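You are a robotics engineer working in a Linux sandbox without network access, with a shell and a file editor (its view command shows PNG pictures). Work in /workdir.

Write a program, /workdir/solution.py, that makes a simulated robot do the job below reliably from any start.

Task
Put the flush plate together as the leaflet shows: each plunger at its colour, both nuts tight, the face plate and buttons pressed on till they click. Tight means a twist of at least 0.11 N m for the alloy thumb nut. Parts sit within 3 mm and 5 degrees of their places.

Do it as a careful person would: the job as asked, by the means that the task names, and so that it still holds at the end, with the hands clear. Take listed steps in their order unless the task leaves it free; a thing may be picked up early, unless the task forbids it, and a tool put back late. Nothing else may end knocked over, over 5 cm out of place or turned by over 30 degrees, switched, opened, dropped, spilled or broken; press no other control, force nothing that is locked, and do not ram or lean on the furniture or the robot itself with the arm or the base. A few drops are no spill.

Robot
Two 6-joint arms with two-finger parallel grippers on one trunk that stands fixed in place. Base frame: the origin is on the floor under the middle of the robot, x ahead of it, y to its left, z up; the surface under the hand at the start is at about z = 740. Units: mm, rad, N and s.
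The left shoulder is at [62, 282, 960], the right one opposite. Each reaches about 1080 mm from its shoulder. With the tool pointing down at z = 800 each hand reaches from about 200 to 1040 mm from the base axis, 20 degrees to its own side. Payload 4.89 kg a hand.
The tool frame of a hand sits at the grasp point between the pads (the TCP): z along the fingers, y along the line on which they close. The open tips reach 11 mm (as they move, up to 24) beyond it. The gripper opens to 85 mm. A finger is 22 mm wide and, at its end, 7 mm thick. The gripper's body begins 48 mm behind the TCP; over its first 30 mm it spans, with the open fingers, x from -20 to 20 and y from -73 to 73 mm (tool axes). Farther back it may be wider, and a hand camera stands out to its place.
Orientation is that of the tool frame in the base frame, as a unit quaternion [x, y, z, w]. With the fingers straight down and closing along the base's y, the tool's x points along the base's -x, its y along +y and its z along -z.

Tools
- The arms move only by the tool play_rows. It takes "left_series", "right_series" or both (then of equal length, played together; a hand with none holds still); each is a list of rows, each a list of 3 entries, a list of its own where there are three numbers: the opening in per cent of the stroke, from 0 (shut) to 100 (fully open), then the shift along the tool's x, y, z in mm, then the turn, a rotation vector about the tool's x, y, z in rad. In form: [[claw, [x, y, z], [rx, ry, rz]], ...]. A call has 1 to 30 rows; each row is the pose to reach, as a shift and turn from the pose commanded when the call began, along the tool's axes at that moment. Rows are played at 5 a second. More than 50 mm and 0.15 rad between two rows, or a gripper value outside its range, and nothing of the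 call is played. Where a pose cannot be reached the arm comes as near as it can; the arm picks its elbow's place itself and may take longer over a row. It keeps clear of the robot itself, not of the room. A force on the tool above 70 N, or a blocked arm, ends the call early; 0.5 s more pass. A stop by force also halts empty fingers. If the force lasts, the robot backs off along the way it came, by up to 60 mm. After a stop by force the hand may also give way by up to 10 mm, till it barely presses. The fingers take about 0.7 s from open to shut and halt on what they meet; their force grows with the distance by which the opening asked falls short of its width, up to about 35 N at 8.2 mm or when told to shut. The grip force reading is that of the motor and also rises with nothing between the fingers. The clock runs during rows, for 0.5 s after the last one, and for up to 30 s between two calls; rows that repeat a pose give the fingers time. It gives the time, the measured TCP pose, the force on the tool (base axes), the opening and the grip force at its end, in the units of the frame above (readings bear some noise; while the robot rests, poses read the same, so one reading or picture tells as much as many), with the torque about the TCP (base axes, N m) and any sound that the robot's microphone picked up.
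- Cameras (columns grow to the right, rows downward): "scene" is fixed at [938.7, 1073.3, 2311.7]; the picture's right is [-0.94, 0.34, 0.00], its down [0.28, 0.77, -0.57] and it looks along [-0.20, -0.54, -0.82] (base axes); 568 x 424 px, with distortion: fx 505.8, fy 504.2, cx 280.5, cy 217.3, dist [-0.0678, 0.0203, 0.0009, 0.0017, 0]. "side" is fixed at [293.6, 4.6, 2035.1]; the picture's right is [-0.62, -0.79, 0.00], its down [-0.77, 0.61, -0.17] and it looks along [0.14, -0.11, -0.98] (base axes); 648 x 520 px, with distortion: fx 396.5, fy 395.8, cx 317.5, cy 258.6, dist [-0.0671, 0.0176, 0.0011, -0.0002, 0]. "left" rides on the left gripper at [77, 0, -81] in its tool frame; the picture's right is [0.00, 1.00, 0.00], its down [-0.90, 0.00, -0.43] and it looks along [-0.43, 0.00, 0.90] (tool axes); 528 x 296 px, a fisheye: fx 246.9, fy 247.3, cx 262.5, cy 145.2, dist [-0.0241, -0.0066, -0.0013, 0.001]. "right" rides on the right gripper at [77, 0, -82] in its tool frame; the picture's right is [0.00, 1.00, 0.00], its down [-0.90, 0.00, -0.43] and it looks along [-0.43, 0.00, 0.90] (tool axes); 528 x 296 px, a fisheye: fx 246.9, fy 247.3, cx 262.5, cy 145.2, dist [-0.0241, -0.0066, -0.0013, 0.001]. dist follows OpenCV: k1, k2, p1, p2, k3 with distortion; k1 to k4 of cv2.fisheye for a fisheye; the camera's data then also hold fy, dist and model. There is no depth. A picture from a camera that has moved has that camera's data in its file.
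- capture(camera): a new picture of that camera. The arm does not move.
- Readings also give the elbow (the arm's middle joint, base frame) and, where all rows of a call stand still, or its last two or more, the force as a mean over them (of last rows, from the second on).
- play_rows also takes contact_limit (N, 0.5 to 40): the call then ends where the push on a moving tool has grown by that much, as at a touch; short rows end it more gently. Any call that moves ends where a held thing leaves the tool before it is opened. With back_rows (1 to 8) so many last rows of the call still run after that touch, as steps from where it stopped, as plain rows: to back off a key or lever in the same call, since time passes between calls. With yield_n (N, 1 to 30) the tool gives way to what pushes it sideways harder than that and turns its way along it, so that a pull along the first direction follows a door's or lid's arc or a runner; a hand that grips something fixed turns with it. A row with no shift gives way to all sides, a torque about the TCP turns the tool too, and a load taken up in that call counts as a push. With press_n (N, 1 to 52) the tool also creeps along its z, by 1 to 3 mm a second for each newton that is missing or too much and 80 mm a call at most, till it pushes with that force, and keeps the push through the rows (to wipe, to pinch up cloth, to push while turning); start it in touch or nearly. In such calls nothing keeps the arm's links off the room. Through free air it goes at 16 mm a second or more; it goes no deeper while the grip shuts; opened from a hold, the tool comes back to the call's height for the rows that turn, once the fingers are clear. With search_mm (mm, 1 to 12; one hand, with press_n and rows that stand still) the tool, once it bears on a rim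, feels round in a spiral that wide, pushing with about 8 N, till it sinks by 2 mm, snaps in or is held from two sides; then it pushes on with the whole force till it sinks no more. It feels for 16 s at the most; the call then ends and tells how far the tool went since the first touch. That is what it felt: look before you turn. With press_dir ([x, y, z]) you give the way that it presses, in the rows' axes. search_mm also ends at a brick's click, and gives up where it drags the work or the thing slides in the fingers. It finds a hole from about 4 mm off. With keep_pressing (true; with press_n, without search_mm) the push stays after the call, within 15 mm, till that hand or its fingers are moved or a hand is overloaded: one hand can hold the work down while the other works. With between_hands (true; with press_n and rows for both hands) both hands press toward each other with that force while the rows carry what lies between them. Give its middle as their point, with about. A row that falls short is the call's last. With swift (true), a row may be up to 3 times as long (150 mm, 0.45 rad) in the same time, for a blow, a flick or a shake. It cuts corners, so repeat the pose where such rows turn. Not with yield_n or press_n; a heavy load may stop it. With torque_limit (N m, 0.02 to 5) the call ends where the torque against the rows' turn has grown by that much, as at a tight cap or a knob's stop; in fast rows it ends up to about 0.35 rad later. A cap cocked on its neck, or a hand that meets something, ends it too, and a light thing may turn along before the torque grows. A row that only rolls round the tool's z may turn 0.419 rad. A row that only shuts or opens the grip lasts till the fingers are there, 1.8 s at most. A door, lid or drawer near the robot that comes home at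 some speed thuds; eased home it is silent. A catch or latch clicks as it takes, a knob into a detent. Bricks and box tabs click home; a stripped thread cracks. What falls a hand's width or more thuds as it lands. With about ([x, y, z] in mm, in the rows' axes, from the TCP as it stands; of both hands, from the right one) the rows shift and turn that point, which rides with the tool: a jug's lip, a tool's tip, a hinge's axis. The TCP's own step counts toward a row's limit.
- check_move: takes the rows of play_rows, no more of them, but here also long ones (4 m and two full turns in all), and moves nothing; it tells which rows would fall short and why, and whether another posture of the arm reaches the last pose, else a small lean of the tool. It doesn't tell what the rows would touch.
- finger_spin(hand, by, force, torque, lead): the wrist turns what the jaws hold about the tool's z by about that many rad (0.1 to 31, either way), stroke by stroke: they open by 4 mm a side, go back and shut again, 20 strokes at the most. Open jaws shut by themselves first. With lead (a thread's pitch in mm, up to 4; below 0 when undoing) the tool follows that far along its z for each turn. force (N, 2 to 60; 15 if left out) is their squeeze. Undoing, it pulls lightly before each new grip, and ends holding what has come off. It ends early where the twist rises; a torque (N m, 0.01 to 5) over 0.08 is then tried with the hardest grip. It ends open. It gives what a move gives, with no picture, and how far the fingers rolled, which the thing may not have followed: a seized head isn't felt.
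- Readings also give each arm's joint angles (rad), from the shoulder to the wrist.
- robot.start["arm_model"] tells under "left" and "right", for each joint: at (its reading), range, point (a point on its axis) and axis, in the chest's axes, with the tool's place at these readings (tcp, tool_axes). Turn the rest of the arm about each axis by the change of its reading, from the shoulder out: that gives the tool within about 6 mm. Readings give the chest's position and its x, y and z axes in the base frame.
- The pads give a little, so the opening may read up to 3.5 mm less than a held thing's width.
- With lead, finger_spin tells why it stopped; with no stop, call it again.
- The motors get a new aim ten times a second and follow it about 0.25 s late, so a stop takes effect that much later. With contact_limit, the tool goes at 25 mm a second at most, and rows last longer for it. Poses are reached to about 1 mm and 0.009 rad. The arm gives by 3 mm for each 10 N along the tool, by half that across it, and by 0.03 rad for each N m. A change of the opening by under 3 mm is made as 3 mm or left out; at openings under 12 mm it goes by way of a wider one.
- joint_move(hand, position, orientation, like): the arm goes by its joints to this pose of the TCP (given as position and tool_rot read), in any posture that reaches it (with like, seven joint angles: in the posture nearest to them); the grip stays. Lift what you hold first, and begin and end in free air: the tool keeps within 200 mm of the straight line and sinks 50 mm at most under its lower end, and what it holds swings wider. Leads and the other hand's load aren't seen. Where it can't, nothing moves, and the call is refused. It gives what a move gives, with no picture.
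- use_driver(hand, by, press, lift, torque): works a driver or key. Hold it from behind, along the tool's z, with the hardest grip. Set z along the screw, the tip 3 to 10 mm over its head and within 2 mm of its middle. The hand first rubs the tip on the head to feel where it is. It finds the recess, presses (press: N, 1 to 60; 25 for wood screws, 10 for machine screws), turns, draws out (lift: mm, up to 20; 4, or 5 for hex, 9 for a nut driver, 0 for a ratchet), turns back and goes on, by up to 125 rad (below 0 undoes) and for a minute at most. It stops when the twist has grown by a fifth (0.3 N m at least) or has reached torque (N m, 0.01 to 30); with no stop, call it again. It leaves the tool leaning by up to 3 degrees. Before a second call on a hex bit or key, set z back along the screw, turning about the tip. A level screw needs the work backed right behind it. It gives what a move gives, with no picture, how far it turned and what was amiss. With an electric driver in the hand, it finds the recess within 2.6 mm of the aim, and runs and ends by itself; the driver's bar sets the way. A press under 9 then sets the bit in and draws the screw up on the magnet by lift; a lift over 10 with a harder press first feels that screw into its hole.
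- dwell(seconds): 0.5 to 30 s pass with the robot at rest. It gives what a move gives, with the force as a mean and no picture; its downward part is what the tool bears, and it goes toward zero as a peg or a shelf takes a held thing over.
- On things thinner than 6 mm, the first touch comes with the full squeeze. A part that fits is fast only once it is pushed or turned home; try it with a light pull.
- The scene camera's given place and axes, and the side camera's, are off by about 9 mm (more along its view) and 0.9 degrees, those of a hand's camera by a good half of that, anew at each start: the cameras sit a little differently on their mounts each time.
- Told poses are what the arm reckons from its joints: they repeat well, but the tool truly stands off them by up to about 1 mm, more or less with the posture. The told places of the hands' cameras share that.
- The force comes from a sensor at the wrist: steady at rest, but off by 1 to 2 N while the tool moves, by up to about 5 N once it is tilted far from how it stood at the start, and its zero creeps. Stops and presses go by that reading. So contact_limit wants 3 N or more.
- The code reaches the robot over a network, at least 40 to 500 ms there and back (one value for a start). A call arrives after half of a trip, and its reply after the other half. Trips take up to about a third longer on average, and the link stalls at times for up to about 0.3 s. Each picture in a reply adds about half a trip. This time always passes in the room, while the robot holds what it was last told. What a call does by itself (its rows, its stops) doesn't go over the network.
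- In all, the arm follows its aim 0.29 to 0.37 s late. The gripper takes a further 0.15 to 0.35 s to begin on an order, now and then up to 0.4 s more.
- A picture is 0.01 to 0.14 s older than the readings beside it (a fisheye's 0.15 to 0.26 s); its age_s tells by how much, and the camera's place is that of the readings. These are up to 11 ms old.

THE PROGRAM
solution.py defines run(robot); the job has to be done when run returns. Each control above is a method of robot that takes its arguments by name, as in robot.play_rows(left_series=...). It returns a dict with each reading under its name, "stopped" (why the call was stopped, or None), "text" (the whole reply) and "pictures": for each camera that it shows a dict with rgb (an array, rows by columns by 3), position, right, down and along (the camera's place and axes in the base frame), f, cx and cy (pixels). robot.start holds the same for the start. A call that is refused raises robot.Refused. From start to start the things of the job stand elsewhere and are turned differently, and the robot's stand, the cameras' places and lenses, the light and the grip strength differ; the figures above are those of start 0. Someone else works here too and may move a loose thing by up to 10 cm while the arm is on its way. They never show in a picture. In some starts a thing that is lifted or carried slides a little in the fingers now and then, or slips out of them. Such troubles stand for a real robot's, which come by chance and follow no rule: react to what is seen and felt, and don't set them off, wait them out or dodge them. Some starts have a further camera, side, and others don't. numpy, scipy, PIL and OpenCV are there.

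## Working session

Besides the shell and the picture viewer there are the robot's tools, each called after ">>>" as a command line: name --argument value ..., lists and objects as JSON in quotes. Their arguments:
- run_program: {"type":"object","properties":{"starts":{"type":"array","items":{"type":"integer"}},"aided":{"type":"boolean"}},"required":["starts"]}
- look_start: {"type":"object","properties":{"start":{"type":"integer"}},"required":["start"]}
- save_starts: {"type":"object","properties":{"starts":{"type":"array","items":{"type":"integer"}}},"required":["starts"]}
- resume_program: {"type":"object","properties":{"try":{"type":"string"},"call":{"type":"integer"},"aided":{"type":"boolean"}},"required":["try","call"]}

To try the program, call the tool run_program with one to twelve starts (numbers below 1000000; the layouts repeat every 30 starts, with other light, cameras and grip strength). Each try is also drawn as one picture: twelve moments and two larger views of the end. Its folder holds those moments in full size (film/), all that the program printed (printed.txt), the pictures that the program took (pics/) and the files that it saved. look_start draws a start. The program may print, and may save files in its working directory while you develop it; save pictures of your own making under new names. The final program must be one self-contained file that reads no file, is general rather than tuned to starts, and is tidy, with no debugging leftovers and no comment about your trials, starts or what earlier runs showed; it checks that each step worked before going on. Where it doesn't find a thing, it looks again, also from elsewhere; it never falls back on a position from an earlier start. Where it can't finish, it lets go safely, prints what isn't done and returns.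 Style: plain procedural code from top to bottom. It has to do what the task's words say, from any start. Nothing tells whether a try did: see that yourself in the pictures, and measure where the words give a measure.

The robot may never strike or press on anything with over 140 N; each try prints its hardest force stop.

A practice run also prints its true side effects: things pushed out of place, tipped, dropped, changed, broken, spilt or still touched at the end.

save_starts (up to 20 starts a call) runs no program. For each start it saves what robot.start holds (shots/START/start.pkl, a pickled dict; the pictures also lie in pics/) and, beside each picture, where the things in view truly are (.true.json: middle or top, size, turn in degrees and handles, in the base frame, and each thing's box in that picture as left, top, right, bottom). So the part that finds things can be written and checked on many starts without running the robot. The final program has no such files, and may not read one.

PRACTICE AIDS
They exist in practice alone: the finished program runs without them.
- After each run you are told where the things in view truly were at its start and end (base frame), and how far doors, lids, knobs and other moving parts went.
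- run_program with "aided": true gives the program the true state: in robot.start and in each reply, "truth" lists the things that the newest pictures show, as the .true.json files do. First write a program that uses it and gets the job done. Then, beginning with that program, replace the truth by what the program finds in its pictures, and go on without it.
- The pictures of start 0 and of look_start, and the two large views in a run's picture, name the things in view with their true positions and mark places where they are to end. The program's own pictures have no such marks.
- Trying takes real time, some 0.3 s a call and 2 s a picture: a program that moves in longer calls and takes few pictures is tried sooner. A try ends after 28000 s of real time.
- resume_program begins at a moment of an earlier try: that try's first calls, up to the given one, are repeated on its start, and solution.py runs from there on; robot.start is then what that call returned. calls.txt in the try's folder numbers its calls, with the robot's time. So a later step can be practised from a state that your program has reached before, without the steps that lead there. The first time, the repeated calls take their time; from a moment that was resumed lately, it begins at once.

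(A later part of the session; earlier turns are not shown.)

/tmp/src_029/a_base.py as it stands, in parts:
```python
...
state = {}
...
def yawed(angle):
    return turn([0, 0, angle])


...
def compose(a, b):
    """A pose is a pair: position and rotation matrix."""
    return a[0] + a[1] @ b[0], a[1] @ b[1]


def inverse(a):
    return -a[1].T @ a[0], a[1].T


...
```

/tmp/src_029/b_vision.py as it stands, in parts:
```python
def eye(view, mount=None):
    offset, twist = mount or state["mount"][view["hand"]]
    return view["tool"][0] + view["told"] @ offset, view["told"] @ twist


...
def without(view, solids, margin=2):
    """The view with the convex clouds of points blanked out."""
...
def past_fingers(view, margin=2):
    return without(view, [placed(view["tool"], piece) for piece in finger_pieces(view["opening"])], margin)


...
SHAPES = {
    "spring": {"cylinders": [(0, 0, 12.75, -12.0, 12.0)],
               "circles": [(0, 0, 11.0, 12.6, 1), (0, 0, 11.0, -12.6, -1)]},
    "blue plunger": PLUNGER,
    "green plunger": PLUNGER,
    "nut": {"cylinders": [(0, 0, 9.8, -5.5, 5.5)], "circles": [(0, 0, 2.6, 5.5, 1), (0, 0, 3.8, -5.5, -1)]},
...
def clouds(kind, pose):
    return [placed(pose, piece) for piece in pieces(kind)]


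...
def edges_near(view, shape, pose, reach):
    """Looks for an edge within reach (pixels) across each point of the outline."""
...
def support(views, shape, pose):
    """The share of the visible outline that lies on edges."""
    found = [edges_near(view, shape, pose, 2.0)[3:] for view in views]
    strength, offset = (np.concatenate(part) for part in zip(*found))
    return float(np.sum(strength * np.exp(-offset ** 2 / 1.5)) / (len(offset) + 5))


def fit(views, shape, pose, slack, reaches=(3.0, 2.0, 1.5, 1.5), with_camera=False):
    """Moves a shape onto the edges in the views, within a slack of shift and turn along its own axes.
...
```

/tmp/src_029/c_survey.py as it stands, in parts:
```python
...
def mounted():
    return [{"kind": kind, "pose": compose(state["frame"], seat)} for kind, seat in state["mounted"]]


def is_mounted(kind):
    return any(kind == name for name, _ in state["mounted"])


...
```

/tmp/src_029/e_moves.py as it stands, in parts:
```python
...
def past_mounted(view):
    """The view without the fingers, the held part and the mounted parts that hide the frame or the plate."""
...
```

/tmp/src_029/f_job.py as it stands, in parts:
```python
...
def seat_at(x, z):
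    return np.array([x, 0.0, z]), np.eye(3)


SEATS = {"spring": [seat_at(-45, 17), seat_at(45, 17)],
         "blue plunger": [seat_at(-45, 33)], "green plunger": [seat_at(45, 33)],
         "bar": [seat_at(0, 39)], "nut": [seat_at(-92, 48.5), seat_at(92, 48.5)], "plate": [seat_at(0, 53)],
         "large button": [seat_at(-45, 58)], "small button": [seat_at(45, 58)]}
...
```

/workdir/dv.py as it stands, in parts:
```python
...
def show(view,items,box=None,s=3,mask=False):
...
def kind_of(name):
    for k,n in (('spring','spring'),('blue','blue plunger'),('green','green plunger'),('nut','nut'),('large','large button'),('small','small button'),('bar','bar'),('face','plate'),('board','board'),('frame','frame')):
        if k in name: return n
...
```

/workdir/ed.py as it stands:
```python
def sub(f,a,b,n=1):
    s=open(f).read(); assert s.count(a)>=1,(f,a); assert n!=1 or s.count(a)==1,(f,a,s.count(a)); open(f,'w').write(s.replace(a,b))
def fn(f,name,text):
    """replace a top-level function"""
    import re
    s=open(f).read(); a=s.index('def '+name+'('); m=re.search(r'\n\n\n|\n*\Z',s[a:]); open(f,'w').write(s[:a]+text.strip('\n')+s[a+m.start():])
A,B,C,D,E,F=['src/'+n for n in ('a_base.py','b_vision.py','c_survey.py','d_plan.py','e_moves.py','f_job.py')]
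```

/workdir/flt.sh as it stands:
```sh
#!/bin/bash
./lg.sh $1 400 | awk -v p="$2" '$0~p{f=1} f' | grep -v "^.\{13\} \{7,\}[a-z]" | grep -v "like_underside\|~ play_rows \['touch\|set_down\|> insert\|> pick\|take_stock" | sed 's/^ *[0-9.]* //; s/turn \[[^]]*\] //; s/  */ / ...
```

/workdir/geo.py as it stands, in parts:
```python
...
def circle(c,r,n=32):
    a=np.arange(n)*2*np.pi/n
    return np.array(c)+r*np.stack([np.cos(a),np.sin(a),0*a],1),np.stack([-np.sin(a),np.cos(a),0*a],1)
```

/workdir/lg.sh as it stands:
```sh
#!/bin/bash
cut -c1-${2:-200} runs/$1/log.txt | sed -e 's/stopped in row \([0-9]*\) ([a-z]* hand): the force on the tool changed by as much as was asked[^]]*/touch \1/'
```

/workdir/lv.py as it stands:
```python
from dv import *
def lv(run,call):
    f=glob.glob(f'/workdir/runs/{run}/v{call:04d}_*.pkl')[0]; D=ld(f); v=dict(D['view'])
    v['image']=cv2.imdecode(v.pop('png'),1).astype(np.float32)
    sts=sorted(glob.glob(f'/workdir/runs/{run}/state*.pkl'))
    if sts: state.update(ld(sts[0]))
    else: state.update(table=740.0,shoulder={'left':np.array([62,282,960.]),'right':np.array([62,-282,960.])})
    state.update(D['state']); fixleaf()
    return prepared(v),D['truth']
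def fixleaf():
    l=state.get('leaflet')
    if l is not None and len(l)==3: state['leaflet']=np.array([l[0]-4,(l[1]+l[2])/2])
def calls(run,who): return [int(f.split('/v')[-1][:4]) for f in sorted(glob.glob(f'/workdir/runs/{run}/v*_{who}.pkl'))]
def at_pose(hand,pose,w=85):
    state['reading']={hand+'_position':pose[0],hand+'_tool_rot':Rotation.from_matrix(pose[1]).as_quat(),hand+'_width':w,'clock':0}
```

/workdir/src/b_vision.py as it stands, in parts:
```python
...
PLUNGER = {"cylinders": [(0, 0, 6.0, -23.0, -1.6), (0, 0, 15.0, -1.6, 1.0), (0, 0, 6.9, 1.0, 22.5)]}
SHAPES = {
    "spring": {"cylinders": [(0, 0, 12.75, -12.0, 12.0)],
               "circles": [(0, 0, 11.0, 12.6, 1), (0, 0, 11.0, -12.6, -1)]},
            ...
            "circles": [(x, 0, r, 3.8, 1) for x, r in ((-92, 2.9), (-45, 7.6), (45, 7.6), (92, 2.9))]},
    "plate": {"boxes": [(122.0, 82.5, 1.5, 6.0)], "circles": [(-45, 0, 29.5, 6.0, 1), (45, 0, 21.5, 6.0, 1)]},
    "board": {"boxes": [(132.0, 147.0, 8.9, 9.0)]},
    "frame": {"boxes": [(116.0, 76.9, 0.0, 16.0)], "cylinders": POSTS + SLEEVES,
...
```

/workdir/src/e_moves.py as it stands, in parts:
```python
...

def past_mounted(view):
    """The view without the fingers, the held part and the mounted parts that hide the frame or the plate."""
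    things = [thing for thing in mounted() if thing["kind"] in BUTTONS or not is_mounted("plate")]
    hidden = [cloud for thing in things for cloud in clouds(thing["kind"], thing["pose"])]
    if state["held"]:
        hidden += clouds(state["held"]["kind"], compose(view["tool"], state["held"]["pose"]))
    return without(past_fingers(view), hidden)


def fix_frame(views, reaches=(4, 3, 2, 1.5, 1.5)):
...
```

>>> run_program --starts '[312,313,314,315,316,317,318,319,320,321,322,323]'

```text
start 312: the program ran to its end; ended at 990 s after 358 calls; force stops 0; side effects: none; picture: runs/029_start312/film.png
truly, at the start (base frame, mm): mounting frame middle [613.0, 116.0, 767.0], turned 156.0 degrees; retaining bar middle [727.0, 427.0, 753.0], turned -41.0 degrees; return spring middle [455.0, 306.0, 757.0], turned -127.0 degrees; blue plunger middle [578.0, 475.0, 772.0], turned 170.0 degrees; return spring middle [361.0, 466.0, 753.0], turned -131.0 degrees; green plunger middle [582.0, 388.0, 772.0], turned -77.0 degrees; face plate middle [722.0, -320.0, 755.0], turned 176.0 degrees; alloy thumb nut middle [483.0, 508.0, 754.0], turned 26.0 degrees; large flush button middle [525.0, -213.0, 759.0], turned 173.0 degrees; alloy thumb nut middle [537.0, 333.0, 754.0], turned 64.0 degrees; small flush button middle [478.0, -371.0, 756.0], turned 137.0 degrees; flush plate parts board middle [618.0, 403.0, 755.0], turned -90.0 degrees; flush plate fittings board middle [603.0, -253.0, 744.0], turned -103.0 degrees; flush plate leaflet middle [893.0, 90.0, 873.0], turned -90.0 degrees
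truly, at the end (base frame, mm): mounting frame middle [613.0, 116.0, 767.0], turned 156.0 degrees; retaining bar middle [614.0, 116.0, 779.0], turned -25.0 degrees; return spring middle [573.0, 135.0, 757.0], turned 152.0 degrees; blue plunger middle [655.0, 98.0, 773.0], turned 132.0 degrees; return spring middle [654.0, 98.0, 757.0], turned 20.0 degrees; green plunger middle [573.0, 135.0, 773.0], turned -117.0 degrees; face plate middle [613.0, 116.0, 793.0], turned 156.0 degrees; alloy thumb nut middle [697.0, 78.0, 788.0], turned -108.0 degrees; large flush button middle [655.0, 98.0, 798.0], turned 104.0 degrees; alloy thumb nut middle [530.0, 154.0, 788.0], turned 22.0 degrees; small flush button middle [573.0, 135.0, 798.0], turned -122.0 degrees; flush plate parts board middle [618.0, 403.0, 755.0], turned -90.0 degrees; flush plate fittings board middle [603.0, -253.0, 744.0], turned -103.0 degrees
clock 990.1 calls 358 pictures 110 mounted 10 sd spring,travel,lost spring,sd spring,sd small

start 313: the program ran to its end; ended at 890 s after 291 calls; force stops 0; side effects: none; picture: runs/029_start313/film.png
truly, at the start (base frame, mm): mounting frame middle [606.0, 143.0, 767.0], turned -54.0 degrees; retaining bar middle [760.0, 466.0, 753.0], turned -27.0 degrees; return spring middle [470.0, 376.0, 762.0], turned 105.0 degrees; blue plunger middle [584.0, 566.0, 772.0], turned 30.0 degrees; return spring middle [397.0, 399.0, 753.0], turned 168.0 degrees; green plunger middle [615.0, 408.0, 772.0], turned -73.0 degrees; face plate middle [630.0, -218.0, 755.0], turned -75.0 degrees; alloy thumb nut middle [542.0, 506.0, 754.0], turned -67.0 degrees; large flush button middle [463.0, -55.0, 757.0], turned 80.0 degrees; alloy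 thumb nut middle [512.0, 377.0, 754.0], turned -7.0 degrees; small flush button middle [364.0, -208.0, 750.0], turned 83.0 degrees; flush plate fittings board middle [591.0, -203.0, 744.0], turned -93.0 degrees; flush plate parts board middle [618.0, 453.0, 755.0], turned -90.0 degrees; flush plate leaflet middle [887.0, 120.0, 873.0], turned -89.0 degrees
truly, at the end (base frame, mm): mounting frame middle [605.0, 143.0, 767.0], turned -56.0 degrees; retaining bar middle [605.0, 144.0, 779.0], turned -55.0 degrees; return spring middle [630.0, 107.0, 757.0], turned 95.0 degrees; blue plunger middle [580.0, 180.0, 773.0], turned -56.0 degrees; return spring middle [580.0, 181.0, 757.0], turned 97.0 degrees; green plunger middle [630.0, 107.0, 773.0], turned -144.0 degrees; face plate middle [605.0, 143.0, 793.0], turned -56.0 degrees; alloy thumb nut middle [553.0, 219.0, 788.0], turned 177.0 degrees; large flush button middle [580.0, 180.0, 798.0], turned 151.0 degrees; alloy thumb nut middle [656.0, 67.0, 788.0], turned -110.0 degrees; small flush button middle [630.0, 107.0, 798.0], turned 12.0 degrees; flush plate parts board middle [618.0, 453.0, 755.0], turned -90.0 degrees; flush plate fittings board middle [591.0, -203.0, 744.0], turned -93.0 degrees
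clock 889.5 calls 291 pictures 90 mounted 10 sd nut,sd large

start 314: the program ran to its end; ended at 957 s after 272 calls; force stops 0; side effects: none; picture: runs/029_start314/film.png
truly, at the start (base frame, mm): mounting frame middle [613.0, 25.0, 767.0], turned 95.0 degrees; retaining bar middle [642.0, 489.0, 753.0], turned -8.0 degrees; return spring middle [461.0, 229.0, 753.0], turned -74.0 degrees; blue plunger middle [650.0, 406.0, 772.0], turned 140.0 degrees; return spring middle [498.0, 381.0, 753.0], turned -95.0 degrees; green plunger middle [626.0, 344.0, 772.0], turned 104.0 degrees; face plate middle [721.0, -303.0, 755.0], turned 93.0 degrees; alloy thumb nut middle [422.0, 381.0, 745.0], turned -103.0 degrees; large flush button middle [526.0, -231.0, 759.0], turned 83.0 degrees; alloy thumb nut middle [554.0, 237.0, 754.0], turned -75.0 degrees; small flush button middle [538.0, -368.0, 759.0], turned -30.0 degrees; flush plate fittings board middle [668.0, -273.0, 744.0], turned -90.0 degrees; flush plate parts board middle [675.0, 370.0, 755.0], turned -90.0 degrees; flush plate leaflet middle [943.0, 40.0, 873.0], turned -90.0 degrees
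truly, at the end (base frame, mm): mounting frame middle [611.0, 25.0, 767.0], turned 94.0 degrees; retaining bar middle [612.0, 25.0, 779.0], turned -86.0 degrees; return spring middle [615.0, -20.0, 757.0], turned -145.0 degrees; blue plunger middle [615.0, -20.0, 773.0], turned 40.0 degrees; return spring middle [609.0, 69.0, 757.0], turned 60.0 degrees; green plunger middle [609.0, 69.0, 773.0], turned 18.0 degrees; face plate middle [611.0, 25.0, 793.0], turned 94.0 degrees; alloy thumb nut middle [618.0, -67.0, 788.0], turned 130.0 degrees; large flush button middle [615.0, -20.0, 798.0], turned -153.0 degrees; alloy thumb nut middle [605.0, 117.0, 788.0], turned 174.0 degrees; small flush button middle [609.0, 69.0, 798.0], turned 79.0 degrees; flush plate parts board middle [675.0, 370.0, 755.0], turned -90.0 degrees; flush plate fittings board middle [668.0, -273.0, 744.0], turned -90.0 degrees
clock 956.9 calls 272 pictures 85 mounted 10 sd spring

start 315: the program ran to its end; ended at 1341 s after 491 calls; force stops 0; side effects: none; picture: runs/029_start315/film.png
truly, at the start (base frame, mm): mounting frame middle [658.0, 48.0, 767.0], turned -55.0 degrees; retaining bar middle [850.0, 312.0, 753.0], turned 86.0 degrees; return spring middle [585.0, 239.0, 762.0], turned -147.0 degrees; blue plunger middle [716.0, 457.0, 772.0], turned 52.0 degrees; return spring middle [552.0, 406.0, 757.0], turned 82.0 degrees; green plunger middle [720.0, 317.0, 772.0], turned -132.0 degrees; face plate middle [779.0, -278.0, 755.0], turned -90.0 degrees; alloy thumb nut middle [571.0, 459.0, 754.0], turned -26.0 degrees; large flush button middle [584.0, -226.0, 759.0], turned 176.0 degrees; alloy thumb nut middle [644.0, 281.0, 754.0], turned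 12.0 degrees; small flush button middle [417.0, -231.0, 750.0], turned -41.0 degrees; flush plate fittings board middle [729.0, -278.0, 744.0], turned -90.0 degrees; flush plate parts board middle [717.0, 371.0, 755.0], turned -88.0 degrees
truly, at the end (base frame, mm): mounting frame middle [656.0, 48.0, 767.0], turned -56.0 degrees; retaining bar middle [656.0, 47.0, 779.0], turned -56.0 degrees; return spring middle [631.0, 84.0, 757.0], turned 157.0 degrees; blue plunger middle [631.0, 85.0, 773.0], turned -19.0 degrees; return spring middle [682.0, 10.0, 757.0], turned 167.0 degrees; green plunger middle [682.0, 10.0, 773.0], turned 62.0 degrees; face plate middle [656.0, 48.0, 793.0], turned -56.0 degrees; alloy thumb nut middle [707.0, -29.0, 788.0], turned 109.0 degrees; large flush button middle [631.0, 85.0, 798.0], turned 60.0 degrees; alloy thumb nut middle [605.0, 124.0, 788.0], turned -70.0 degrees; small flush button middle [682.0, 10.0, 798.0], turned -112.0 degrees; flush plate parts board middle [717.0, 371.0, 755.0], turned -88.0 degrees; flush plate fittings board middle [729.0, -278.0, 744.0], turned -90.0 degrees
clock 1340.7 calls 491 pictures 158 mounted 10 sd spring,sd green,sd green,sd green,travel,lost nut,sd nut,SEARCH,sd nut,lost plate,pick,no plan,push

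start 316: the program ran to its end; ended at 1129 s after 426 calls; force stops 0; side effects: none; picture: runs/029_start316/film.png
truly, at the start (base frame, mm): mounting frame middle [790.0, -34.0, 767.0], turned 169.0 degrees; retaining bar middle [905.0, 352.0, 753.0], turned 2.0 degrees; return spring middle [605.0, 244.0, 757.0], turned -109.0 degrees; blue plunger middle [766.0, 452.0, 763.0], turned 40.0 degrees; return spring middle [615.0, 154.0, 753.0], turned -173.0 degrees; green plunger middle [758.0, 287.0, 772.0], turned 157.0 degrees; face plate middle [877.0, -351.0, 755.0], turned 162.0 degrees; alloy thumb nut middle [605.0, 390.0, 750.0], turned 98.0 degrees; large flush button middle [668.0, -268.0, 759.0], turned -90.0 degrees; alloy thumb nut middle [663.0, 208.0, 754.0], turned -90.0 degrees; small flush button middle [656.0, -467.0, 756.0], turned 34.0 degrees; flush plate fittings board middle [768.0, -323.0, 744.0], turned -90.0 degrees; flush plate parts board middle [768.0, 303.0, 755.0], turned -90.0 degrees
truly, at the end (base frame, mm): mounting frame middle [747.0, -17.0, 767.0], turned 169.0 degrees; retaining bar middle [748.0, -16.0, 779.0], turned -11.0 degrees; return spring middle [704.0, -8.0, 757.0], turned -56.0 degrees; blue plunger middle [792.0, -25.0, 773.0], turned 30.0 degrees; return spring middle [791.0, -25.0, 757.0], turned 116.0 degrees; face plate middle [747.0, -17.0, 793.0], turned 169.0 degrees; alloy thumb nut middle [657.0, 1.0, 788.0], turned 65.0 degrees; large flush button middle [792.0, -25.0, 798.0], turned -107.0 degrees; alloy thumb nut middle [838.0, -35.0, 788.0], turned -128.0 degrees; small flush button middle [704.0, -8.0, 798.0], turned 63.0 degrees; flush plate fittings board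 middle [768.0, -323.0, 744.0], turned -90.0 degrees; flush plate parts board middle [768.0, 303.0, 755.0], turned -90.0 degrees
clock 1128.7 calls 426 pictures 131 mounted 10 sd spring,sd nut,sd nut,sd nut,travel,lost plate,lost plate,pick,sd small

start 317: the program ran to its end; ended at 834 s after 277 calls; force stops 0; side effects: none; picture: runs/029_start317/film.png
truly, at the start (base frame, mm): mounting frame middle [662.0, -134.0, 767.0], turned -168.0 degrees; retaining bar middle [769.0, 246.0, 753.0], turned 113.0 degrees; return spring middle [583.0, 296.0, 762.0], turned -146.0 degrees; blue plunger middle [665.0, 361.0, 772.0], turned 15.0 degrees; return spring middle [555.0, 402.0, 757.0], turned -139.0 degrees; green plunger middle [604.0, 237.0, 772.0], turned 60.0 degrees; face plate middle [661.0, -418.0, 755.0], turned -96.0 degrees; alloy thumb nut middle [476.0, 283.0, 745.0], turned 19.0 degrees; large flush button middle [526.0, -310.0, 759.0], turned -32.0 degrees; alloy thumb nut middle [457.0, 126.0, 745.0], turned -56.0 degrees; small flush button middle [502.0, -486.0, 759.0], turned 0.0 degrees; flush plate fittings board middle [611.0, -413.0, 744.0], turned -96.0 degrees; flush plate parts board middle [668.0, 253.0, 755.0], turned -90.0 degrees
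truly, at the end (base frame, mm): mounting frame middle [661.0, -134.0, 767.0], turned -169.0 degrees; retaining bar middle [662.0, -133.0, 779.0], turned -169.0 degrees; return spring middle [706.0, -125.0, 757.0], turned -94.0 degrees; blue plunger middle [706.0, -125.0, 773.0], turned 26.0 degrees; return spring middle [618.0, -142.0, 757.0], turned 107.0 degrees; green plunger middle [618.0, -142.0, 773.0], turned 71.0 degrees; face plate middle [661.0, -134.0, 793.0], turned -169.0 degrees; alloy thumb nut middle [571.0, -151.0, 788.0], turned 13.0 degrees; large flush button middle [706.0, -125.0, 798.0], turned 40.0 degrees; alloy thumb nut middle [752.0, -116.0, 788.0], turned -43.0 degrees; small flush button middle [618.0, -142.0, 798.0], turned 26.0 degrees; flush plate fittings board middle [611.0, -413.0, 744.0], turned -96.0 degrees; flush plate parts board middle [668.0, 253.0, 755.0], turned -90.0 degrees
clock 834.4 calls 277 pictures 86 mounted 10 sd spring

start 318: the program ran to its end; ended at 1212 s after 348 calls; force stops 0; side effects: none; picture: runs/029_start318/film.png
truly, at the start (base frame, mm): mounting frame middle [678.0, 129.0, 767.0], turned 67.0 degrees; retaining bar middle [783.0, 463.0, 753.0], turned -89.0 degrees; return spring middle [401.0, 335.0, 753.0], turned 129.0 degrees; blue plunger middle [668.0, 526.0, 772.0], turned 7.0 degrees; return spring middle [551.0, 368.0, 753.0], turned 96.0 degrees; green plunger middle [665.0, 376.0, 772.0], turned 38.0 degrees; face plate middle [780.0, -260.0, 755.0], turned 89.0 degrees; alloy thumb nut middle [594.0, 588.0, 754.0], turned -54.0 degrees; large flush button middle [572.0, -116.0, 759.0], turned 79.0 degrees; alloy thumb nut middle [571.0, 304.0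, 745.0], turned 160.0 degrees; small flush button middle [626.0, -307.0, 758.0], turned -129.0 degrees; flush plate parts board middle [723.0, 462.0, 755.0], turned -89.0 degrees; flush plate fittings board middle [716.0, -173.0, 744.0], turned -94.0 degrees; flush plate leaflet middle [995.0, 131.0, 873.0], turned -92.0 degrees
truly, at the end (base frame, mm): mounting frame middle [676.0, 129.0, 767.0], turned 67.0 degrees; retaining bar middle [677.0, 129.0, 779.0], turned -113.0 degrees; return spring middle [694.0, 171.0, 757.0], turned -179.0 degrees; blue plunger middle [659.0, 88.0, 773.0], turned 59.0 degrees; return spring middle [659.0, 89.0, 757.0], turned -104.0 degrees; green plunger middle [694.0, 170.0, 773.0], turned 90.0 degrees; face plate middle [676.0, 129.0, 793.0], turned 67.0 degrees; alloy thumb nut middle [640.0, 45.0, 788.0], turned -45.0 degrees; large flush button middle [659.0, 88.0, 798.0], turned 102.0 degrees; alloy thumb nut middle [712.0, 214.0, 788.0], turned 156.0 degrees; small flush button middle [694.0, 170.0, 798.0], turned 168.0 degrees; flush plate parts board middle [723.0, 462.0, 755.0], turned -89.0 degrees
clock 1212.1 calls 348 pictures 114 mounted 10 COMB spring,sd spring,COMB spring,sd small

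start 319: the program ran to its end; ended at 1229 s after 378 calls; force stops 0; side effects: none; picture: runs/029_start319/film.png
truly, at the start (base frame, mm): mounting frame middle [696.0, 0.0, 767.0], turned -95.0 degrees; retaining bar middle [814.0, 315.0, 753.0], turned 0.0 degrees; return spring middle [501.0, 376.0, 757.0], turned 171.0 degrees; blue plunger middle [727.0, 493.0, 763.0], turned 92.0 degrees; return spring middle [398.0, 302.0, 753.0], turned 65.0 degrees; green plunger middle [604.0, 321.0, 772.0], turned 55.0 degrees; face plate middle [701.0, -300.0, 755.0], turned 178.0 degrees; alloy thumb nut middle [526.0, 486.0, 750.0], turned -179.0 degrees; large flush button middle [525.0, -160.0, 759.0], turned 63.0 degrees; alloy thumb nut middle [552.0, 264.0, 754.0], turned -20.0 degrees; small flush button middle [503.0, -376.0, 758.0], turned 108.0 degrees; flush plate fittings board middle [652.0, -281.0, 744.0], turned -87.0 degrees; flush plate parts board middle [662.0, 336.0, 755.0], turned -92.0 degrees
truly, at the end (base frame, mm): mounting frame middle [696.0, -1.0, 767.0], turned -96.0 degrees; retaining bar middle [696.0, 0.0, 779.0], turned -96.0 degrees; return spring middle [692.0, -46.0, 757.0], turned 14.0 degrees; blue plunger middle [701.0, 44.0, 773.0], turned -20.0 degrees; return spring middle [701.0, 43.0, 757.0], turned -20.0 degrees; green plunger middle [691.0, -46.0, 773.0], turned -41.0 degrees; face plate middle [696.0, -1.0, 793.0], turned -96.0 degrees; alloy thumb nut middle [686.0, -92.0, 788.0], turned 164.0 degrees; large flush button middle [701.0, 44.0, 798.0], turned 133.0 degrees; alloy thumb nut middle [705.0, 91.0, 788.0], turned -136.0 degrees; small flush button middle [691.0, -46.0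, 798.0], turned 51.0 degrees; flush plate parts board middle [662.0, 336.0, 755.0], turned -92.0 degrees; flush plate fittings board middle [652.0, -281.0, 744.0], turned -87.0 degrees
clock 1229.1 calls 378 pictures 124 mounted 10 sd spring,COMB nut,COMB nut,sd nut,sd small

start 320: the program ran to its end; ended at 970 s after 322 calls; force stops 0; side effects: none; picture: runs/029_start320/film.png
truly, at the start (base frame, mm): mounting frame middle [706.0, 109.0, 767.0], turned -12.0 degrees; retaining bar middle [888.0, 434.0, 753.0], turned 121.0 degrees; return spring middle [488.0, 323.0, 753.0], turned -130.0 degrees; blue plunger middle [703.0, 536.0, 772.0], turned 90.0 degrees; return spring middle [593.0, 329.0, 753.0], turned -86.0 degrees; green plunger middle [699.0, 301.0, 772.0], turned -93.0 degrees; face plate middle [766.0, -258.0, 755.0], turned 8.0 degrees; alloy thumb nut middle [624.0, 499.0, 754.0], turned -126.0 degrees; large flush button middle [621.0, -137.0, 759.0], turned -19.0 degrees; alloy thumb nut middle [544.0, 281.0, 745.0], turned 180.0 degrees; small flush button middle [565.0, -312.0, 750.0], turned 33.0 degrees; flush plate fittings board middle [764.0, -193.0, 744.0], turned -83.0 degrees
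truly, at the end (base frame, mm): mounting frame middle [701.0, 111.0, 767.0], turned -13.0 degrees; retaining bar middle [702.0, 110.0, 779.0], turned 168.0 degrees; return spring middle [745.0, 102.0, 757.0], turned -143.0 degrees; blue plunger middle [658.0, 121.0, 773.0], turned 61.0 degrees; return spring middle [658.0, 121.0, 757.0], turned -156.0 degrees; green plunger middle [746.0, 101.0, 773.0], turned -106.0 degrees; face plate middle [701.0, 111.0, 793.0], turned -13.0 degrees; alloy thumb nut middle [791.0, 91.0, 788.0], turned -146.0 degrees; large flush button middle [658.0, 121.0, 798.0], turned -46.0 degrees; alloy thumb nut middle [612.0, 131.0, 788.0], turned 150.0 degrees; small flush button middle [746.0, 101.0, 798.0], turned 21.0 degrees; flush plate parts board middle [768.0, 403.0, 755.0], turned -90.0 degrees
clock 969.7 calls 322 pictures 103 mounted 10 sd spring,fix_frame,CAUGHT?,fix_frame,sd nut

start 321: the program ran to its end; ended at 1119 s after 348 calls; force stops 0; side effects: none; picture: runs/029_start321/film.png
truly, at the start (base frame, mm): mounting frame middle [703.0, 91.0, 767.0], turned 95.0 degrees; retaining bar middle [905.0, 393.0, 753.0], turned 30.0 degrees; return spring middle [652.0, 552.0, 753.0], turned -34.0 degrees; blue plunger middle [770.0, 506.0, 772.0], turned 104.0 degrees; return spring middle [561.0, 327.0, 753.0], turned -79.0 degrees; green plunger middle [701.0, 255.0, 763.0], turned 40.0 degrees; face plate middle [743.0, -262.0, 755.0], turned -103.0 degrees; alloy thumb nut middle [583.0, 384.0, 745.0], turned -79.0 degrees; large flush button middle [628.0, -118.0, 759.0], turned 64.0 degrees; alloy thumb nut middle [650.0, 253.0, 750.0], turned 4.0 degrees; small flush button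 middle [596.0, -319.0, 759.0], turned -154.0 degrees; flush plate parts board middle [768.0, 403.0, 755.0], turned -90.0 degrees; flush plate fittings board middle [694.0, -251.0, 744.0], turned -103.0 degrees
truly, at the end (base frame, mm): mounting frame middle [703.0, 90.0, 767.0], turned 94.0 degrees; retaining bar middle [703.0, 90.0, 779.0], turned -86.0 degrees; return spring middle [707.0, 45.0, 757.0], turned 98.0 degrees; blue plunger middle [707.0, 45.0, 773.0], turned 3.0 degrees; return spring middle [700.0, 135.0, 757.0], turned -162.0 degrees; green plunger middle [700.0, 135.0, 773.0], turned -46.0 degrees; face plate middle [703.0, 90.0, 793.0], turned 94.0 degrees; alloy thumb nut middle [710.0, -2.0, 788.0], turned 157.0 degrees; large flush button middle [707.0, 45.0, 798.0], turned 159.0 degrees; alloy thumb nut middle [697.0, 182.0, 788.0], turned 125.0 degrees; small flush button middle [700.0, 135.0, 798.0], turned -59.0 degrees; flush plate parts board middle [768.0, 403.0, 755.0], turned -90.0 degrees; flush plate fittings board middle [694.0, -251.0, 744.0], turned -103.0 degrees
clock 1119.2 calls 348 pictures 109 mounted 10 travel,lost spring,sd nut,lost large,pick

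start 322: the program ran to its end; ended at 952 s after 289 calls; force stops 0; side effects: none; picture: runs/029_start322/film.png
truly, at the start (base frame, mm): mounting frame middle [618.0, -21.0, 767.0], turned 148.0 degrees; retaining bar middle [720.0, 373.0, 753.0], turned 79.0 degrees; return spring middle [560.0, 139.0, 753.0], turned -13.0 degrees; blue plunger middle [624.0, 405.0, 772.0], turned 8.0 degrees; return spring middle [411.0, 278.0, 753.0], turned -144.0 degrees; green plunger middle [606.0, 230.0, 772.0], turned 124.0 degrees; face plate middle [718.0, -357.0, 755.0], turned -91.0 degrees; alloy thumb nut middle [557.0, 449.0, 750.0], turned 2.0 degrees; large flush button middle [527.0, -261.0, 759.0], turned 146.0 degrees; alloy thumb nut middle [463.0, 159.0, 745.0], turned -8.0 degrees; small flush button middle [564.0, -377.0, 759.0], turned 114.0 degrees; flush plate fittings board middle [668.0, -356.0, 744.0], turned -91.0 degrees; flush plate parts board middle [668.0, 303.0, 755.0], turned -90.0 degrees; flush plate leaflet middle [942.0, -21.0, 873.0], turned -91.0 degrees
truly, at the end (base frame, mm): mounting frame middle [617.0, -21.0, 767.0], turned 147.0 degrees; retaining bar middle [617.0, -22.0, 779.0], turned -33.0 degrees; return spring middle [655.0, -46.0, 757.0], turned -119.0 degrees; blue plunger middle [655.0, -46.0, 773.0], turned -39.0 degrees; return spring middle [580.0, 3.0, 757.0], turned -176.0 degrees; green plunger middle [580.0, 3.0, 773.0], turned 91.0 degrees; face plate middle [617.0, -21.0, 793.0], turned 147.0 degrees; alloy thumb nut middle [540.0, 29.0, 788.0], turned 102.0 degrees; large flush button middle [655.0, -46.0, 798.0], turned 114.0 degrees; alloy thumb nut middle [694.0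, -71.0, 788.0], turned -49.0 degrees; small flush button middle [580.0, 3.0, 798.0], turned 82.0 degrees; flush plate fittings board middle [668.0, -356.0, 744.0], turned -91.0 degrees; flush plate parts board middle [668.0, 303.0, 755.0], turned -90.0 degrees
clock 951.5 calls 289 pictures 89 mounted 10 sd spring,sd nut

start 323: the program ran to its end; ended at 2158 s after 976 calls; force stops 0; side effects: none; picture: runs/029_start323/film.png
truly, at the start (base frame, mm): mounting frame middle [746.0, 30.0, 767.0], turned 83.0 degrees; retaining bar middle [856.0, 305.0, 753.0], turned 170.0 degrees; return spring middle [634.0, 225.0, 762.0], turned -22.0 degrees; blue plunger middle [719.0, 426.0, 772.0], turned -52.0 degrees; return spring middle [629.0, 427.0, 762.0], turned -105.0 degrees; green plunger middle [639.0, 263.0, 763.0], turned 44.0 degrees; face plate middle [858.0, -294.0, 755.0], turned -169.0 degrees; alloy thumb nut middle [619.0, 486.0, 754.0], turned -36.0 degrees; large flush button middle [600.0, -192.0, 759.0], turned 172.0 degrees; alloy thumb nut middle [508.0, 228.0, 745.0], turned -54.0 degrees; small flush button middle [634.0, -358.0, 759.0], turned 98.0 degrees; flush plate fittings board middle [716.0, -251.0, 744.0], turned -89.0 degrees; flush plate parts board middle [718.0, 353.0, 755.0], turned -90.0 degrees
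truly, at the end (base frame, mm): mounting frame middle [745.0, 32.0, 767.0], turned 83.0 degrees; retaining bar middle [745.0, 32.0, 779.0], turned 83.0 degrees; return spring middle [740.0, -12.0, 757.0], turned -171.0 degrees; blue plunger middle [740.0, -13.0, 773.0], turned -163.0 degrees; return spring middle [750.0, 77.0, 757.0], turned 144.0 degrees; green plunger middle [751.0, 77.0, 773.0], turned -51.0 degrees; face plate middle [745.0, 32.0, 793.0], turned 83.0 degrees; alloy thumb nut middle [757.0, 123.0, 788.0], turned -174.0 degrees; large flush button middle [740.0, -13.0, 798.0], turned -120.0 degrees; alloy thumb nut middle [734.0, -59.0, 788.0], turned -174.0 degrees; small flush button middle [608.0, 82.0, 750.0], turned 31.0 degrees; flush plate parts board middle [718.0, 353.0, 755.0], turned -90.0 degrees; flush plate fittings board middle [716.0, -251.0, 744.0], turned -89.0 degrees
Not done: small button
clock 2158.1 calls 976 pictures 343 mounted 9 sd spring,sd green,sd green,fix_frame,sd small,fix_frame,sd small,fix_frame,sd small,fix_frame,sd small,fix_frame,sd small,fix_frame,sd small,fix_frame,sd small,fix_frame,CAUGHT?,fix_frame,sd small,fix_frame,sd small,fix_frame,sd small,fix_frame,sd small,fix_frame,sd small,fix_frame,sd small,fix_frame,sd small,fix_frame,sd small
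```

```bash
cd /workdir && ./flt.sh 029_start323 "install \\\\('plate" 1 60 175
```

```text
c240 > install ('plate', array([ 0., 0., 53.]))
c247 < inspect plate [ 857.5 -294.3 756.5] tilt 0.0 yaw -168.7 {'plate': 0.66} 
c252 < fix_frame True support 0.79 shift [-0.02, -1.42, 0.0] [745.6 31.2 740. ] tilt 0.0 yaw 83.1 
c252 < best_plan 1 price 0.56 lean 0 end 0 width 37.6 take 60 direct True 
c256 < lower gap 0.5 off [0.47, -0.27] F [-0.5, -0.1, -0.2] w 60.0 
c258 < pick True w 37.6 support 0.79 shift [-0.19, -0.32, -0.45] 
c261 < seen_in_hand True support 0.84 shift [0.01, -0.12, -0.43] v0261_insert.pkl 
c262 < lower gap 1.0 off [0.46, -0.14] F [-0.1, -0.3, -2.4] w 37.6 
c262 < insert True 
c264 > press_home 
c267 ~ play_rows ['heard: snap', 'touch 15] {'contact_limit': 30}
c267 < lower gap 0.8 off [0.12, -0.43] F [0.2, 0.0, 2.7] w 0.0 
c268 < press_home True 
c268 < install True 
c268 > install ('large button', array([-45., 0., 58.]))
c274 < inspect large button [ 599.6 -192.4 759.5] tilt 0.0 yaw -0.0 {'large button': 0.57, 'small button': 0.22} 
c274 < best_plan 1 price 0.03 lean -0 end -0 width 58.0 take 74 direct True 
c277 < lower gap -0.3 off [-0.25, -0.15] F [-0.2, -0.3, -0.1] w 73.9 
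c279 < pick True w 58.0 support 0.62 shift [0.05, -0.22, 0.05] 
c281 < seen_in_hand True support 0.71 shift [-0.27, -0.09, 0.05] v0281_insert.pkl 
c281 < fix_frame True support 0.55 shift [-0.37, -0.18, 0.0] [745.7 30.8 740. ] tilt 0.0 yaw 83.2 
c282 < lower gap 0.7 off [0.27, -0.08] F [-0.1, -0.5, 0.9] w 58.0 
c282 < insert True 
c284 > press_home 
c287 ~ play_rows ['heard: snap', 'touch 12] {'contact_limit': 18}
c287 < lower gap 1.4 off [0.74, 0.24] F [0.0, 0.1, 1.3] w 0.0 
c288 < press_home True 
c288 < install True 
c288 > install ('small button', array([45., 0., 58.]))
c294 < inspect small button [ 633.6 -359.2 758.7] tilt 0.0 yaw -0.0 {'large button': 0.21, 'small button': 0.6} 
c294 < best_plan 1 price 0.04 lean -0 end -0 width 41.6 take 58 direct True 
c297 < lower gap 0.0 off [0.15, 1.05] F [-0.2, -0.1, -0.3] w 58.0 
c299 < pick True w 41.6 support 0.66 shift [-0.01, -0.3, 0.13] 
c301 < seen_in_hand True support 0.70 shift [-0.13, -0.1, 0.61] v0301_insert.pkl 
c301 < fix_frame False support 0.38 shift [0.52, -0.9, 0.0] [745.7 30.8 740. ] tilt 0.0 yaw 83.2 
c301 < insert False 
c303 < lower gap 0.6 off [-0.02, -0.12] F [-0.4, -0.3, 0.0] w 41.6 
c305 > survey None
c323 < fix_frame True support 0.51 shift [1.56, -0.85, 0.0] [746.7 32.3 740. ] tilt 0.0 yaw 83.3 
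c329 < inspect small button [608. 81.1 750. ] tilt 0.0 yaw -0.0 {'large button': 0.18, 'small button': 0.53} 
c329 < best_plan 1 price 0.09 lean -0 end -0 width 41.6 take 58 direct True 
c332 < lower gap -0.0 off [0.28, 0.08] F [0.1, 0.0, -0.1] w 58.0 
c334 < pick True w 41.6 support 0.49 shift [-0.18, 0.15, 0.06] 
c336 < seen_in_hand True support 0.70 shift [-0.42, -0.03, 0.5] v0336_insert.pkl 
c336 < fix_frame False support 0.41 shift [-1.39, 0.25, 0.0] [746.7 32.3 740. ] tilt 0.0 yaw 83.3 
c336 < insert False 
c338 < lower gap 1.0 off [0.87, 0.32] F [-0.9, -0.2, 0.2] w 41.6 
c340 > survey None
c358 < fix_frame True support 0.47 shift [-0.84, 0.75, 0.0] [745.9 31.5 740. ] tilt 0.0 yaw 83.4 
c364 < inspect small button [608.4 81.7 750.1] tilt 0.0 yaw 0.0 {'large button': 0.18, 'small button': 0.53} 
c364 < best_plan 1 price 0.09 lean -0 end -0 width 41.6 take 58 direct True 
c367 < lower gap 0.3 off [0.18, 0.26] F [0.2, -0.1, -0.4] w 58.0 
c369 < pick True w 41.2 support 0.50 shift [0.02, 0.14, 0.06] 
c371 < seen_in_hand True support 0.72 shift [-0.19, -0.05, 0.72] v0371_insert.pkl 
c371 < fix_frame False support 0.40 shift [-0.43, -0.32, 0.0] [745.9 31.5 740. ] tilt 0.0 yaw 83.4 
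c371 < insert False 
c373 < lower gap 0.5 off [0.3, 0.0] F [-0.2, -0.5, 0.1] w 41.2 
c375 > survey None
c393 < fix_frame True support 0.49 shift [-0.03, -0.3, 0.0] [746.2 31.5 740. ] tilt 0.0 yaw 83.4 
c399 < inspect small button [608.3 81.3 750.3] tilt 0.0 yaw 0.0 {'large button': 0.19, 'small button': 0.51} 
```

```bash
cd /workdir && grep -n "green" runs/029_start316/log.txt | grep "seen_on_seat\|install" | cut -c1-200; grep -n "fix_frame\|is_caught" runs/029_start320/log.txt | grep -B2 -A3 "False" | cut -c1-200
```

```text
78:  212.9 c120 > install ('green plunger', array([45.,  0., 33.]))
90:  240.9 c137   < seen_on_seat True green plunger support 0.66 shift [-0.0, 0.04, 0.46] turn [0.0, 0.3, -0.0] 
108:  280.1 c148     < fix_frame True support 0.80 shift [-0.21, -0.25, 0.0] turn [0.0, 0.0, 0.11] [706.2 109.1 740. ] tilt 0.0 yaw -11.6  
124:  312.5 c165     < fix_frame True support 0.70 shift [0.03, 0.06, 0.0] turn [0.0, 0.0, -0.03] [706.3 109.2 740. ] tilt 0.0 yaw -11.6  
127:  317.4 c168     < fix_frame False support 0.33 shift [-2.07, 0.42, 0.0] turn [0.0, 0.0, -0.1] [706.3 109.2 740. ] tilt 0.0 yaw -11.6  
128:  317.4 c168     > is_caught None
131:  320.4 c170       < fix_frame False support 0.33 shift [-2.06, -0.05, 0.0] turn [0.0, 0.0, -0.22] [706.3 109.2 740. ] tilt 0.0 yaw -11.6  
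132:  320.4 c170     < is_caught False 
139:  355.6 c191     < fix_frame True support 0.56 shift [-5.04, -0.03, 0.0] turn [0.0, 0.0, 0.02] [701.3 110.2 740. ] tilt 0.0 yaw -11.6  
163:  395.5 c205     < fix_frame True support 0.69 shift [0.8, 0.05, 0.0] turn [0.0, 0.0, -0.29] [702.1 110.1 740. ] tilt 0.0 yaw -11.9  
175:  605.9 c223     < fix_frame True support 0.71 shift [-0.06, -0.72, 0.0] turn [0.0, 0.0, 0.09] [701.9 109.4 740. ] tilt 0.0 yaw -11.8  
```

```bash
cd /workdir && cat > t52.py <<'E'
from lv import *
run='029_start323'
ims=[]
for c in (281,301,336):
    v,T=lv(run,c); v=past_mounted(v)
    pose=compose(state['frame'],SEATS['plate'][0])
    im=show(v,[],s=2,mask=True)
    p=fit([v],SHAPES['plate'],pose,[3,3,0,0,0,0.03],(4,3,2,1.5,1.5))
    pts,pl,n,st,off=edges_near(v,SHAPES['plate'],p,2.0)
    sc=st*np.exp(-off**2/1.5)
    for q,s in zip(pl-off[:,None]*n,sc):
        q=(q+0.5)*2-0.5; cv2.circle(im,(int(q[0]*16),int(q[1]*16)),24,(0,int(200*s),int(255*(1-s))),-1,cv2.LINE_AA,4)
    print(c,len(sc),sc.mean(),np.mean(st),np.mean(off))
    ims.append(im)
cv2.imwrite('v/a.png',np.vstack(ims[:2]))
E
python3 t52.py
```

```text
281 185 0.563051558369904 0.85075665 -0.15220913218957297
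301 91 0.4011759591186584 0.5855275 -0.7552381603054927
336 93 0.42627702631587533 0.67146814 -0.7899653726890783
```

View /workdir/v/a.png

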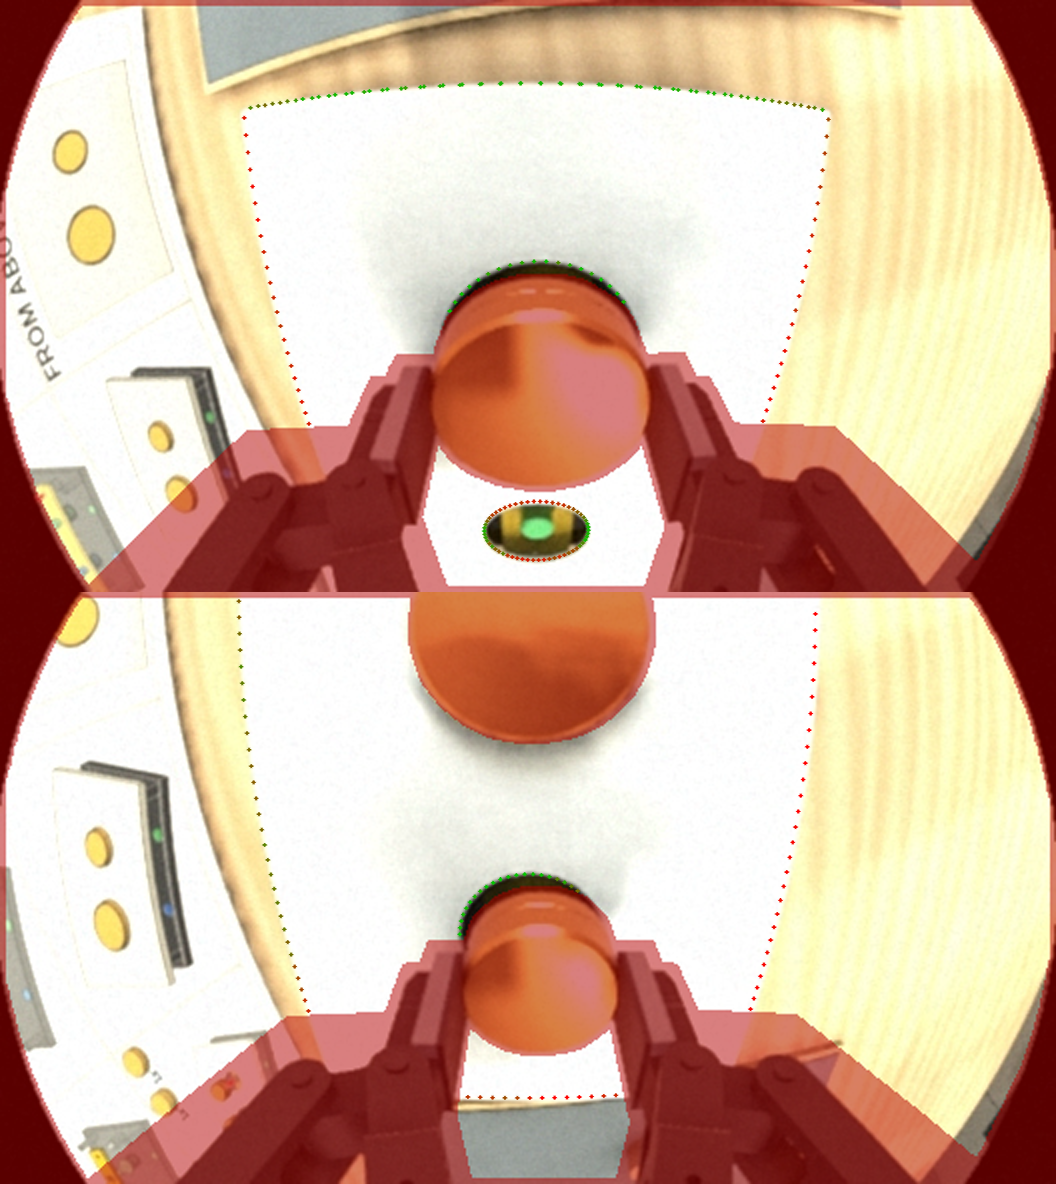

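```bash
cd /workdir && cat > t53.py <<'E'
from lv import *
rng=np.random.default_rng(0)
rows={}
def sup2(views,shape,pose,reach,var,c0):
    found=[edges_near(v,shape,pose,reach)[3:] for v in views]
    s,o=(np.concatenate(p) for p in zip(*found))
    c2=0.0036*s/(1-s+1e-9); s=c2/(c2+c0**2)
    return float(np.sum(s*np.exp(-o**2/var))/(len(o)+5))
for r in sorted(glob.glob('runs/02[6-9]_start*')):
    run=r.split('/')[1]; seen=set()
    for c in calls(run,'insert'):
        v,T=lv(run,c); k=state['held']['kind']
        if k in seen or k=='plate' or 'plunger' in k: continue
        seen.add(k)
        kind, seat = ("plate", SEATS["plate"][0]) if is_mounted("plate") else ("frame", (np.zeros(3), np.eye(3)))
        V=[past_mounted(v)]; shape=SHAPES[kind]
        out=[]
        for d in (0,1):
            a=rng.uniform(0,6.3); sh=d*rng.uniform(6,40)*np.array([np.cos(a),np.sin(a),0])
            p0=compose(compose(state['frame'],seat),(sh,yawed(d*rng.normal(0,0.03))))
            p=fit(V,shape,p0,[3,3,0,0,0,0.03],(4,3,2,1.5,1.5))
            out+=[support(V,shape,p),sup2(V,shape,p,3.0,4,0.04)]
        rows.setdefault(k,[]).append((run,c,*out))
for k,R in rows.items():
    A=np.array([x[2:] for x in R]); print(k,len(R))
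    for j,n in enumerate(('true','true2','off','off2')): print('  ',n,np.round(np.sort(A[:,j])[:8] if j<2 else np.sort(A[:,j])[::-1][:8],2),'median',np.round(np.median(A[:,j]),2))
E
timeout 550 python3 t53.py
```

```text
spring 32
   true [0.59 0.62 0.67 0.71 0.72 0.72 0.72 0.73] median 0.77
   true2 [0.76 0.78 0.81 0.83 0.84 0.84 0.85 0.85] median 0.87
   off [0.45 0.43 0.32 0.24 0.22 0.2  0.19 0.19] median 0.14
   off2 [0.58 0.57 0.39 0.38 0.33 0.31 0.31 0.3 ] median 0.24
bar 31
   true [0.61 0.71 0.73 0.73 0.74 0.75 0.76 0.76] median 0.8
   true2 [0.77 0.83 0.84 0.84 0.85 0.86 0.86 0.86] median 0.88
   off [0.55 0.49 0.49 0.48 0.34 0.32 0.3  0.3 ] median 0.15
   off2 [0.61 0.58 0.57 0.56 0.43 0.41 0.41 0.4 ] median 0.25
nut 31
   true [0.54 0.66 0.67 0.69 0.69 0.69 0.7  0.7 ] median 0.74
   true2 [0.71 0.79 0.79 0.8  0.81 0.82 0.82 0.82] median 0.85
   off [0.37 0.3  0.3  0.3  0.27 0.26 0.26 0.25] median 0.16
   off2 [0.48 0.43 0.4  0.4  0.39 0.39 0.37 0.36] median 0.28
large button 28
   true [0.55 0.59 0.7  0.71 0.73 0.73 0.74 0.74] median 0.77
   true2 [0.73 0.76 0.81 0.82 0.84 0.84 0.84 0.84] median 0.87
   off [0.78 0.48 0.4  0.34 0.32 0.27 0.23 0.2 ] median 0.11
   off2 [0.85 0.54 0.48 0.45 0.43 0.42 0.29 0.27] median 0.18
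small button 27
   true [0.38 0.54 0.63 0.66 0.67 0.73 0.73 0.74] median 0.78
   true2 [0.55 0.73 0.77 0.81 0.81 0.83 0.84 0.84] median 0.87
   off [0.87 0.49 0.41 0.41 0.39 0.35 0.35 0.33] median 0.09
   off2 [0.92 0.57 0.56 0.51 0.48 0.46 0.44 0.41] median 0.16
```

```bash
cd /workdir && python3 - <<'E'
from ed import *
fn(E,'past_mounted','''
def past_mounted(view):
    """The view without the fingers, the held part and the mounted parts that hide the bare frame."""
    things = [] if is_mounted("plate") else mounted()
    hidden = [cloud for thing in things for cloud in clouds(thing["kind"], thing["pose"])]
    if state["held"]:
        hidden += clouds(state["held"]["kind"], compose(view["tool"], state["held"]["pose"]))
    return without(past_fingers(view), hidden)
''')
fn(E,'fix_frame','''
def fix_frame(views, reaches=(4, 3, 2, 1.5, 1.5), least=0.45):
    """Corrects where the frame stands, by its own edges or by those of what covers it; False if it isn't there."""
    shape, seat = SHAPES["frame"], seat_at(0, 0)
    if is_mounted("plate"):
        shape, seat = SHAPES["plate with button" if is_mounted("large button") else "plate"], SEATS["plate"][0]
    views = [past_mounted(view) for view in views]
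    pose = fit(views, shape, compose(state["frame"], seat), [3, 3, 0, 0, 0, 0.03], reaches)
    seen = support(views, shape, pose) > least
    if seen:
        state["frame"] = compose(pose, inverse(seat))
    return seen
''')
sub(B,'''    "plate": {"boxes": [(122.0, 82.5, 1.5, 6.0)], "circles": [(-45, 0, 29.5, 6.0, 1), (45, 0, 21.5, 6.0, 1)]},
''','''    "plate": PLATE,
    "plate with button": {**PLATE, "cylinders": [(-45, 0, 28.7, 6.0, 14.1)]},
''')
sub(B,'''SHAPES = {
''','''PLATE = {"boxes": [(122.0, 82.5, 1.5, 6.0)], "circles": [(-45, 0, 29.5, 6.0, 1), (45, 0, 21.5, 6.0, 1)]}
SHAPES = {
''')
E
cat > t54.py <<'E'
from lv import *
_s=support; L={}
def support(*a): L['s']=_s(*a); return L['s']
import dv; dv.support=support
rng=np.random.default_rng(0); rows=[]
for r in sorted(glob.glob('runs/02[4-9]_start*')):
    run=r.split('/')[1]
    for c in calls(run,'insert')[::-1][:1]:
        v,T=lv(run,c); k=state['held']['kind']
        if k!='small button': continue
        f0=state['frame']
        fix_frame([v],least=0); s=L['s']; f1=state['frame']
        t=[x for x in T if kind_of(x['name'])=='face' or kind_of(x['name'])=='plate']
        a=rng.uniform(0,6.3); state['frame']=compose(f0,(rng.uniform(6,40)*np.array([np.cos(a),np.sin(a),0]),np.eye(3)))
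        fix_frame([v]); so=L['s']
        rows.append((s,so,*compose(inverse(f0),f1)[0][:2]))
A=np.array(rows); print(len(A),np.sort(A[:,0])[:8],np.median(A[:,0]),np.sort(A[:,1])[::-1][:8],A[:,2:].mean(0),A[:,2:].std(0))
for c in calls('029_start323','insert')[-6:]:
    v,T=lv('029_start323',c); fix_frame([v],least=0); print(c,round(L['s'],2),state['frame'][0])
E
timeout 550 python3 t54.py
```

```text
27 [0.44 0.56 0.57 0.59 0.61 0.65 0.67 0.67] 0.7056505639888216 [0.42 0.37 0.35 0.34 0.34 0.31 0.24 0.23] [ 0.11 -0.09] [0.52 0.53]
796 0.46 [746.6   31.64 740.  ]
831 0.43 [746.7   31.58 740.  ]
866 0.5 [746.57  31.32 740.  ]
901 0.51 [746.46  31.4  740.  ]
936 0.39 [745.94  30.91 740.  ]
971 0.44 [746.46  31.54 740.  ]
```

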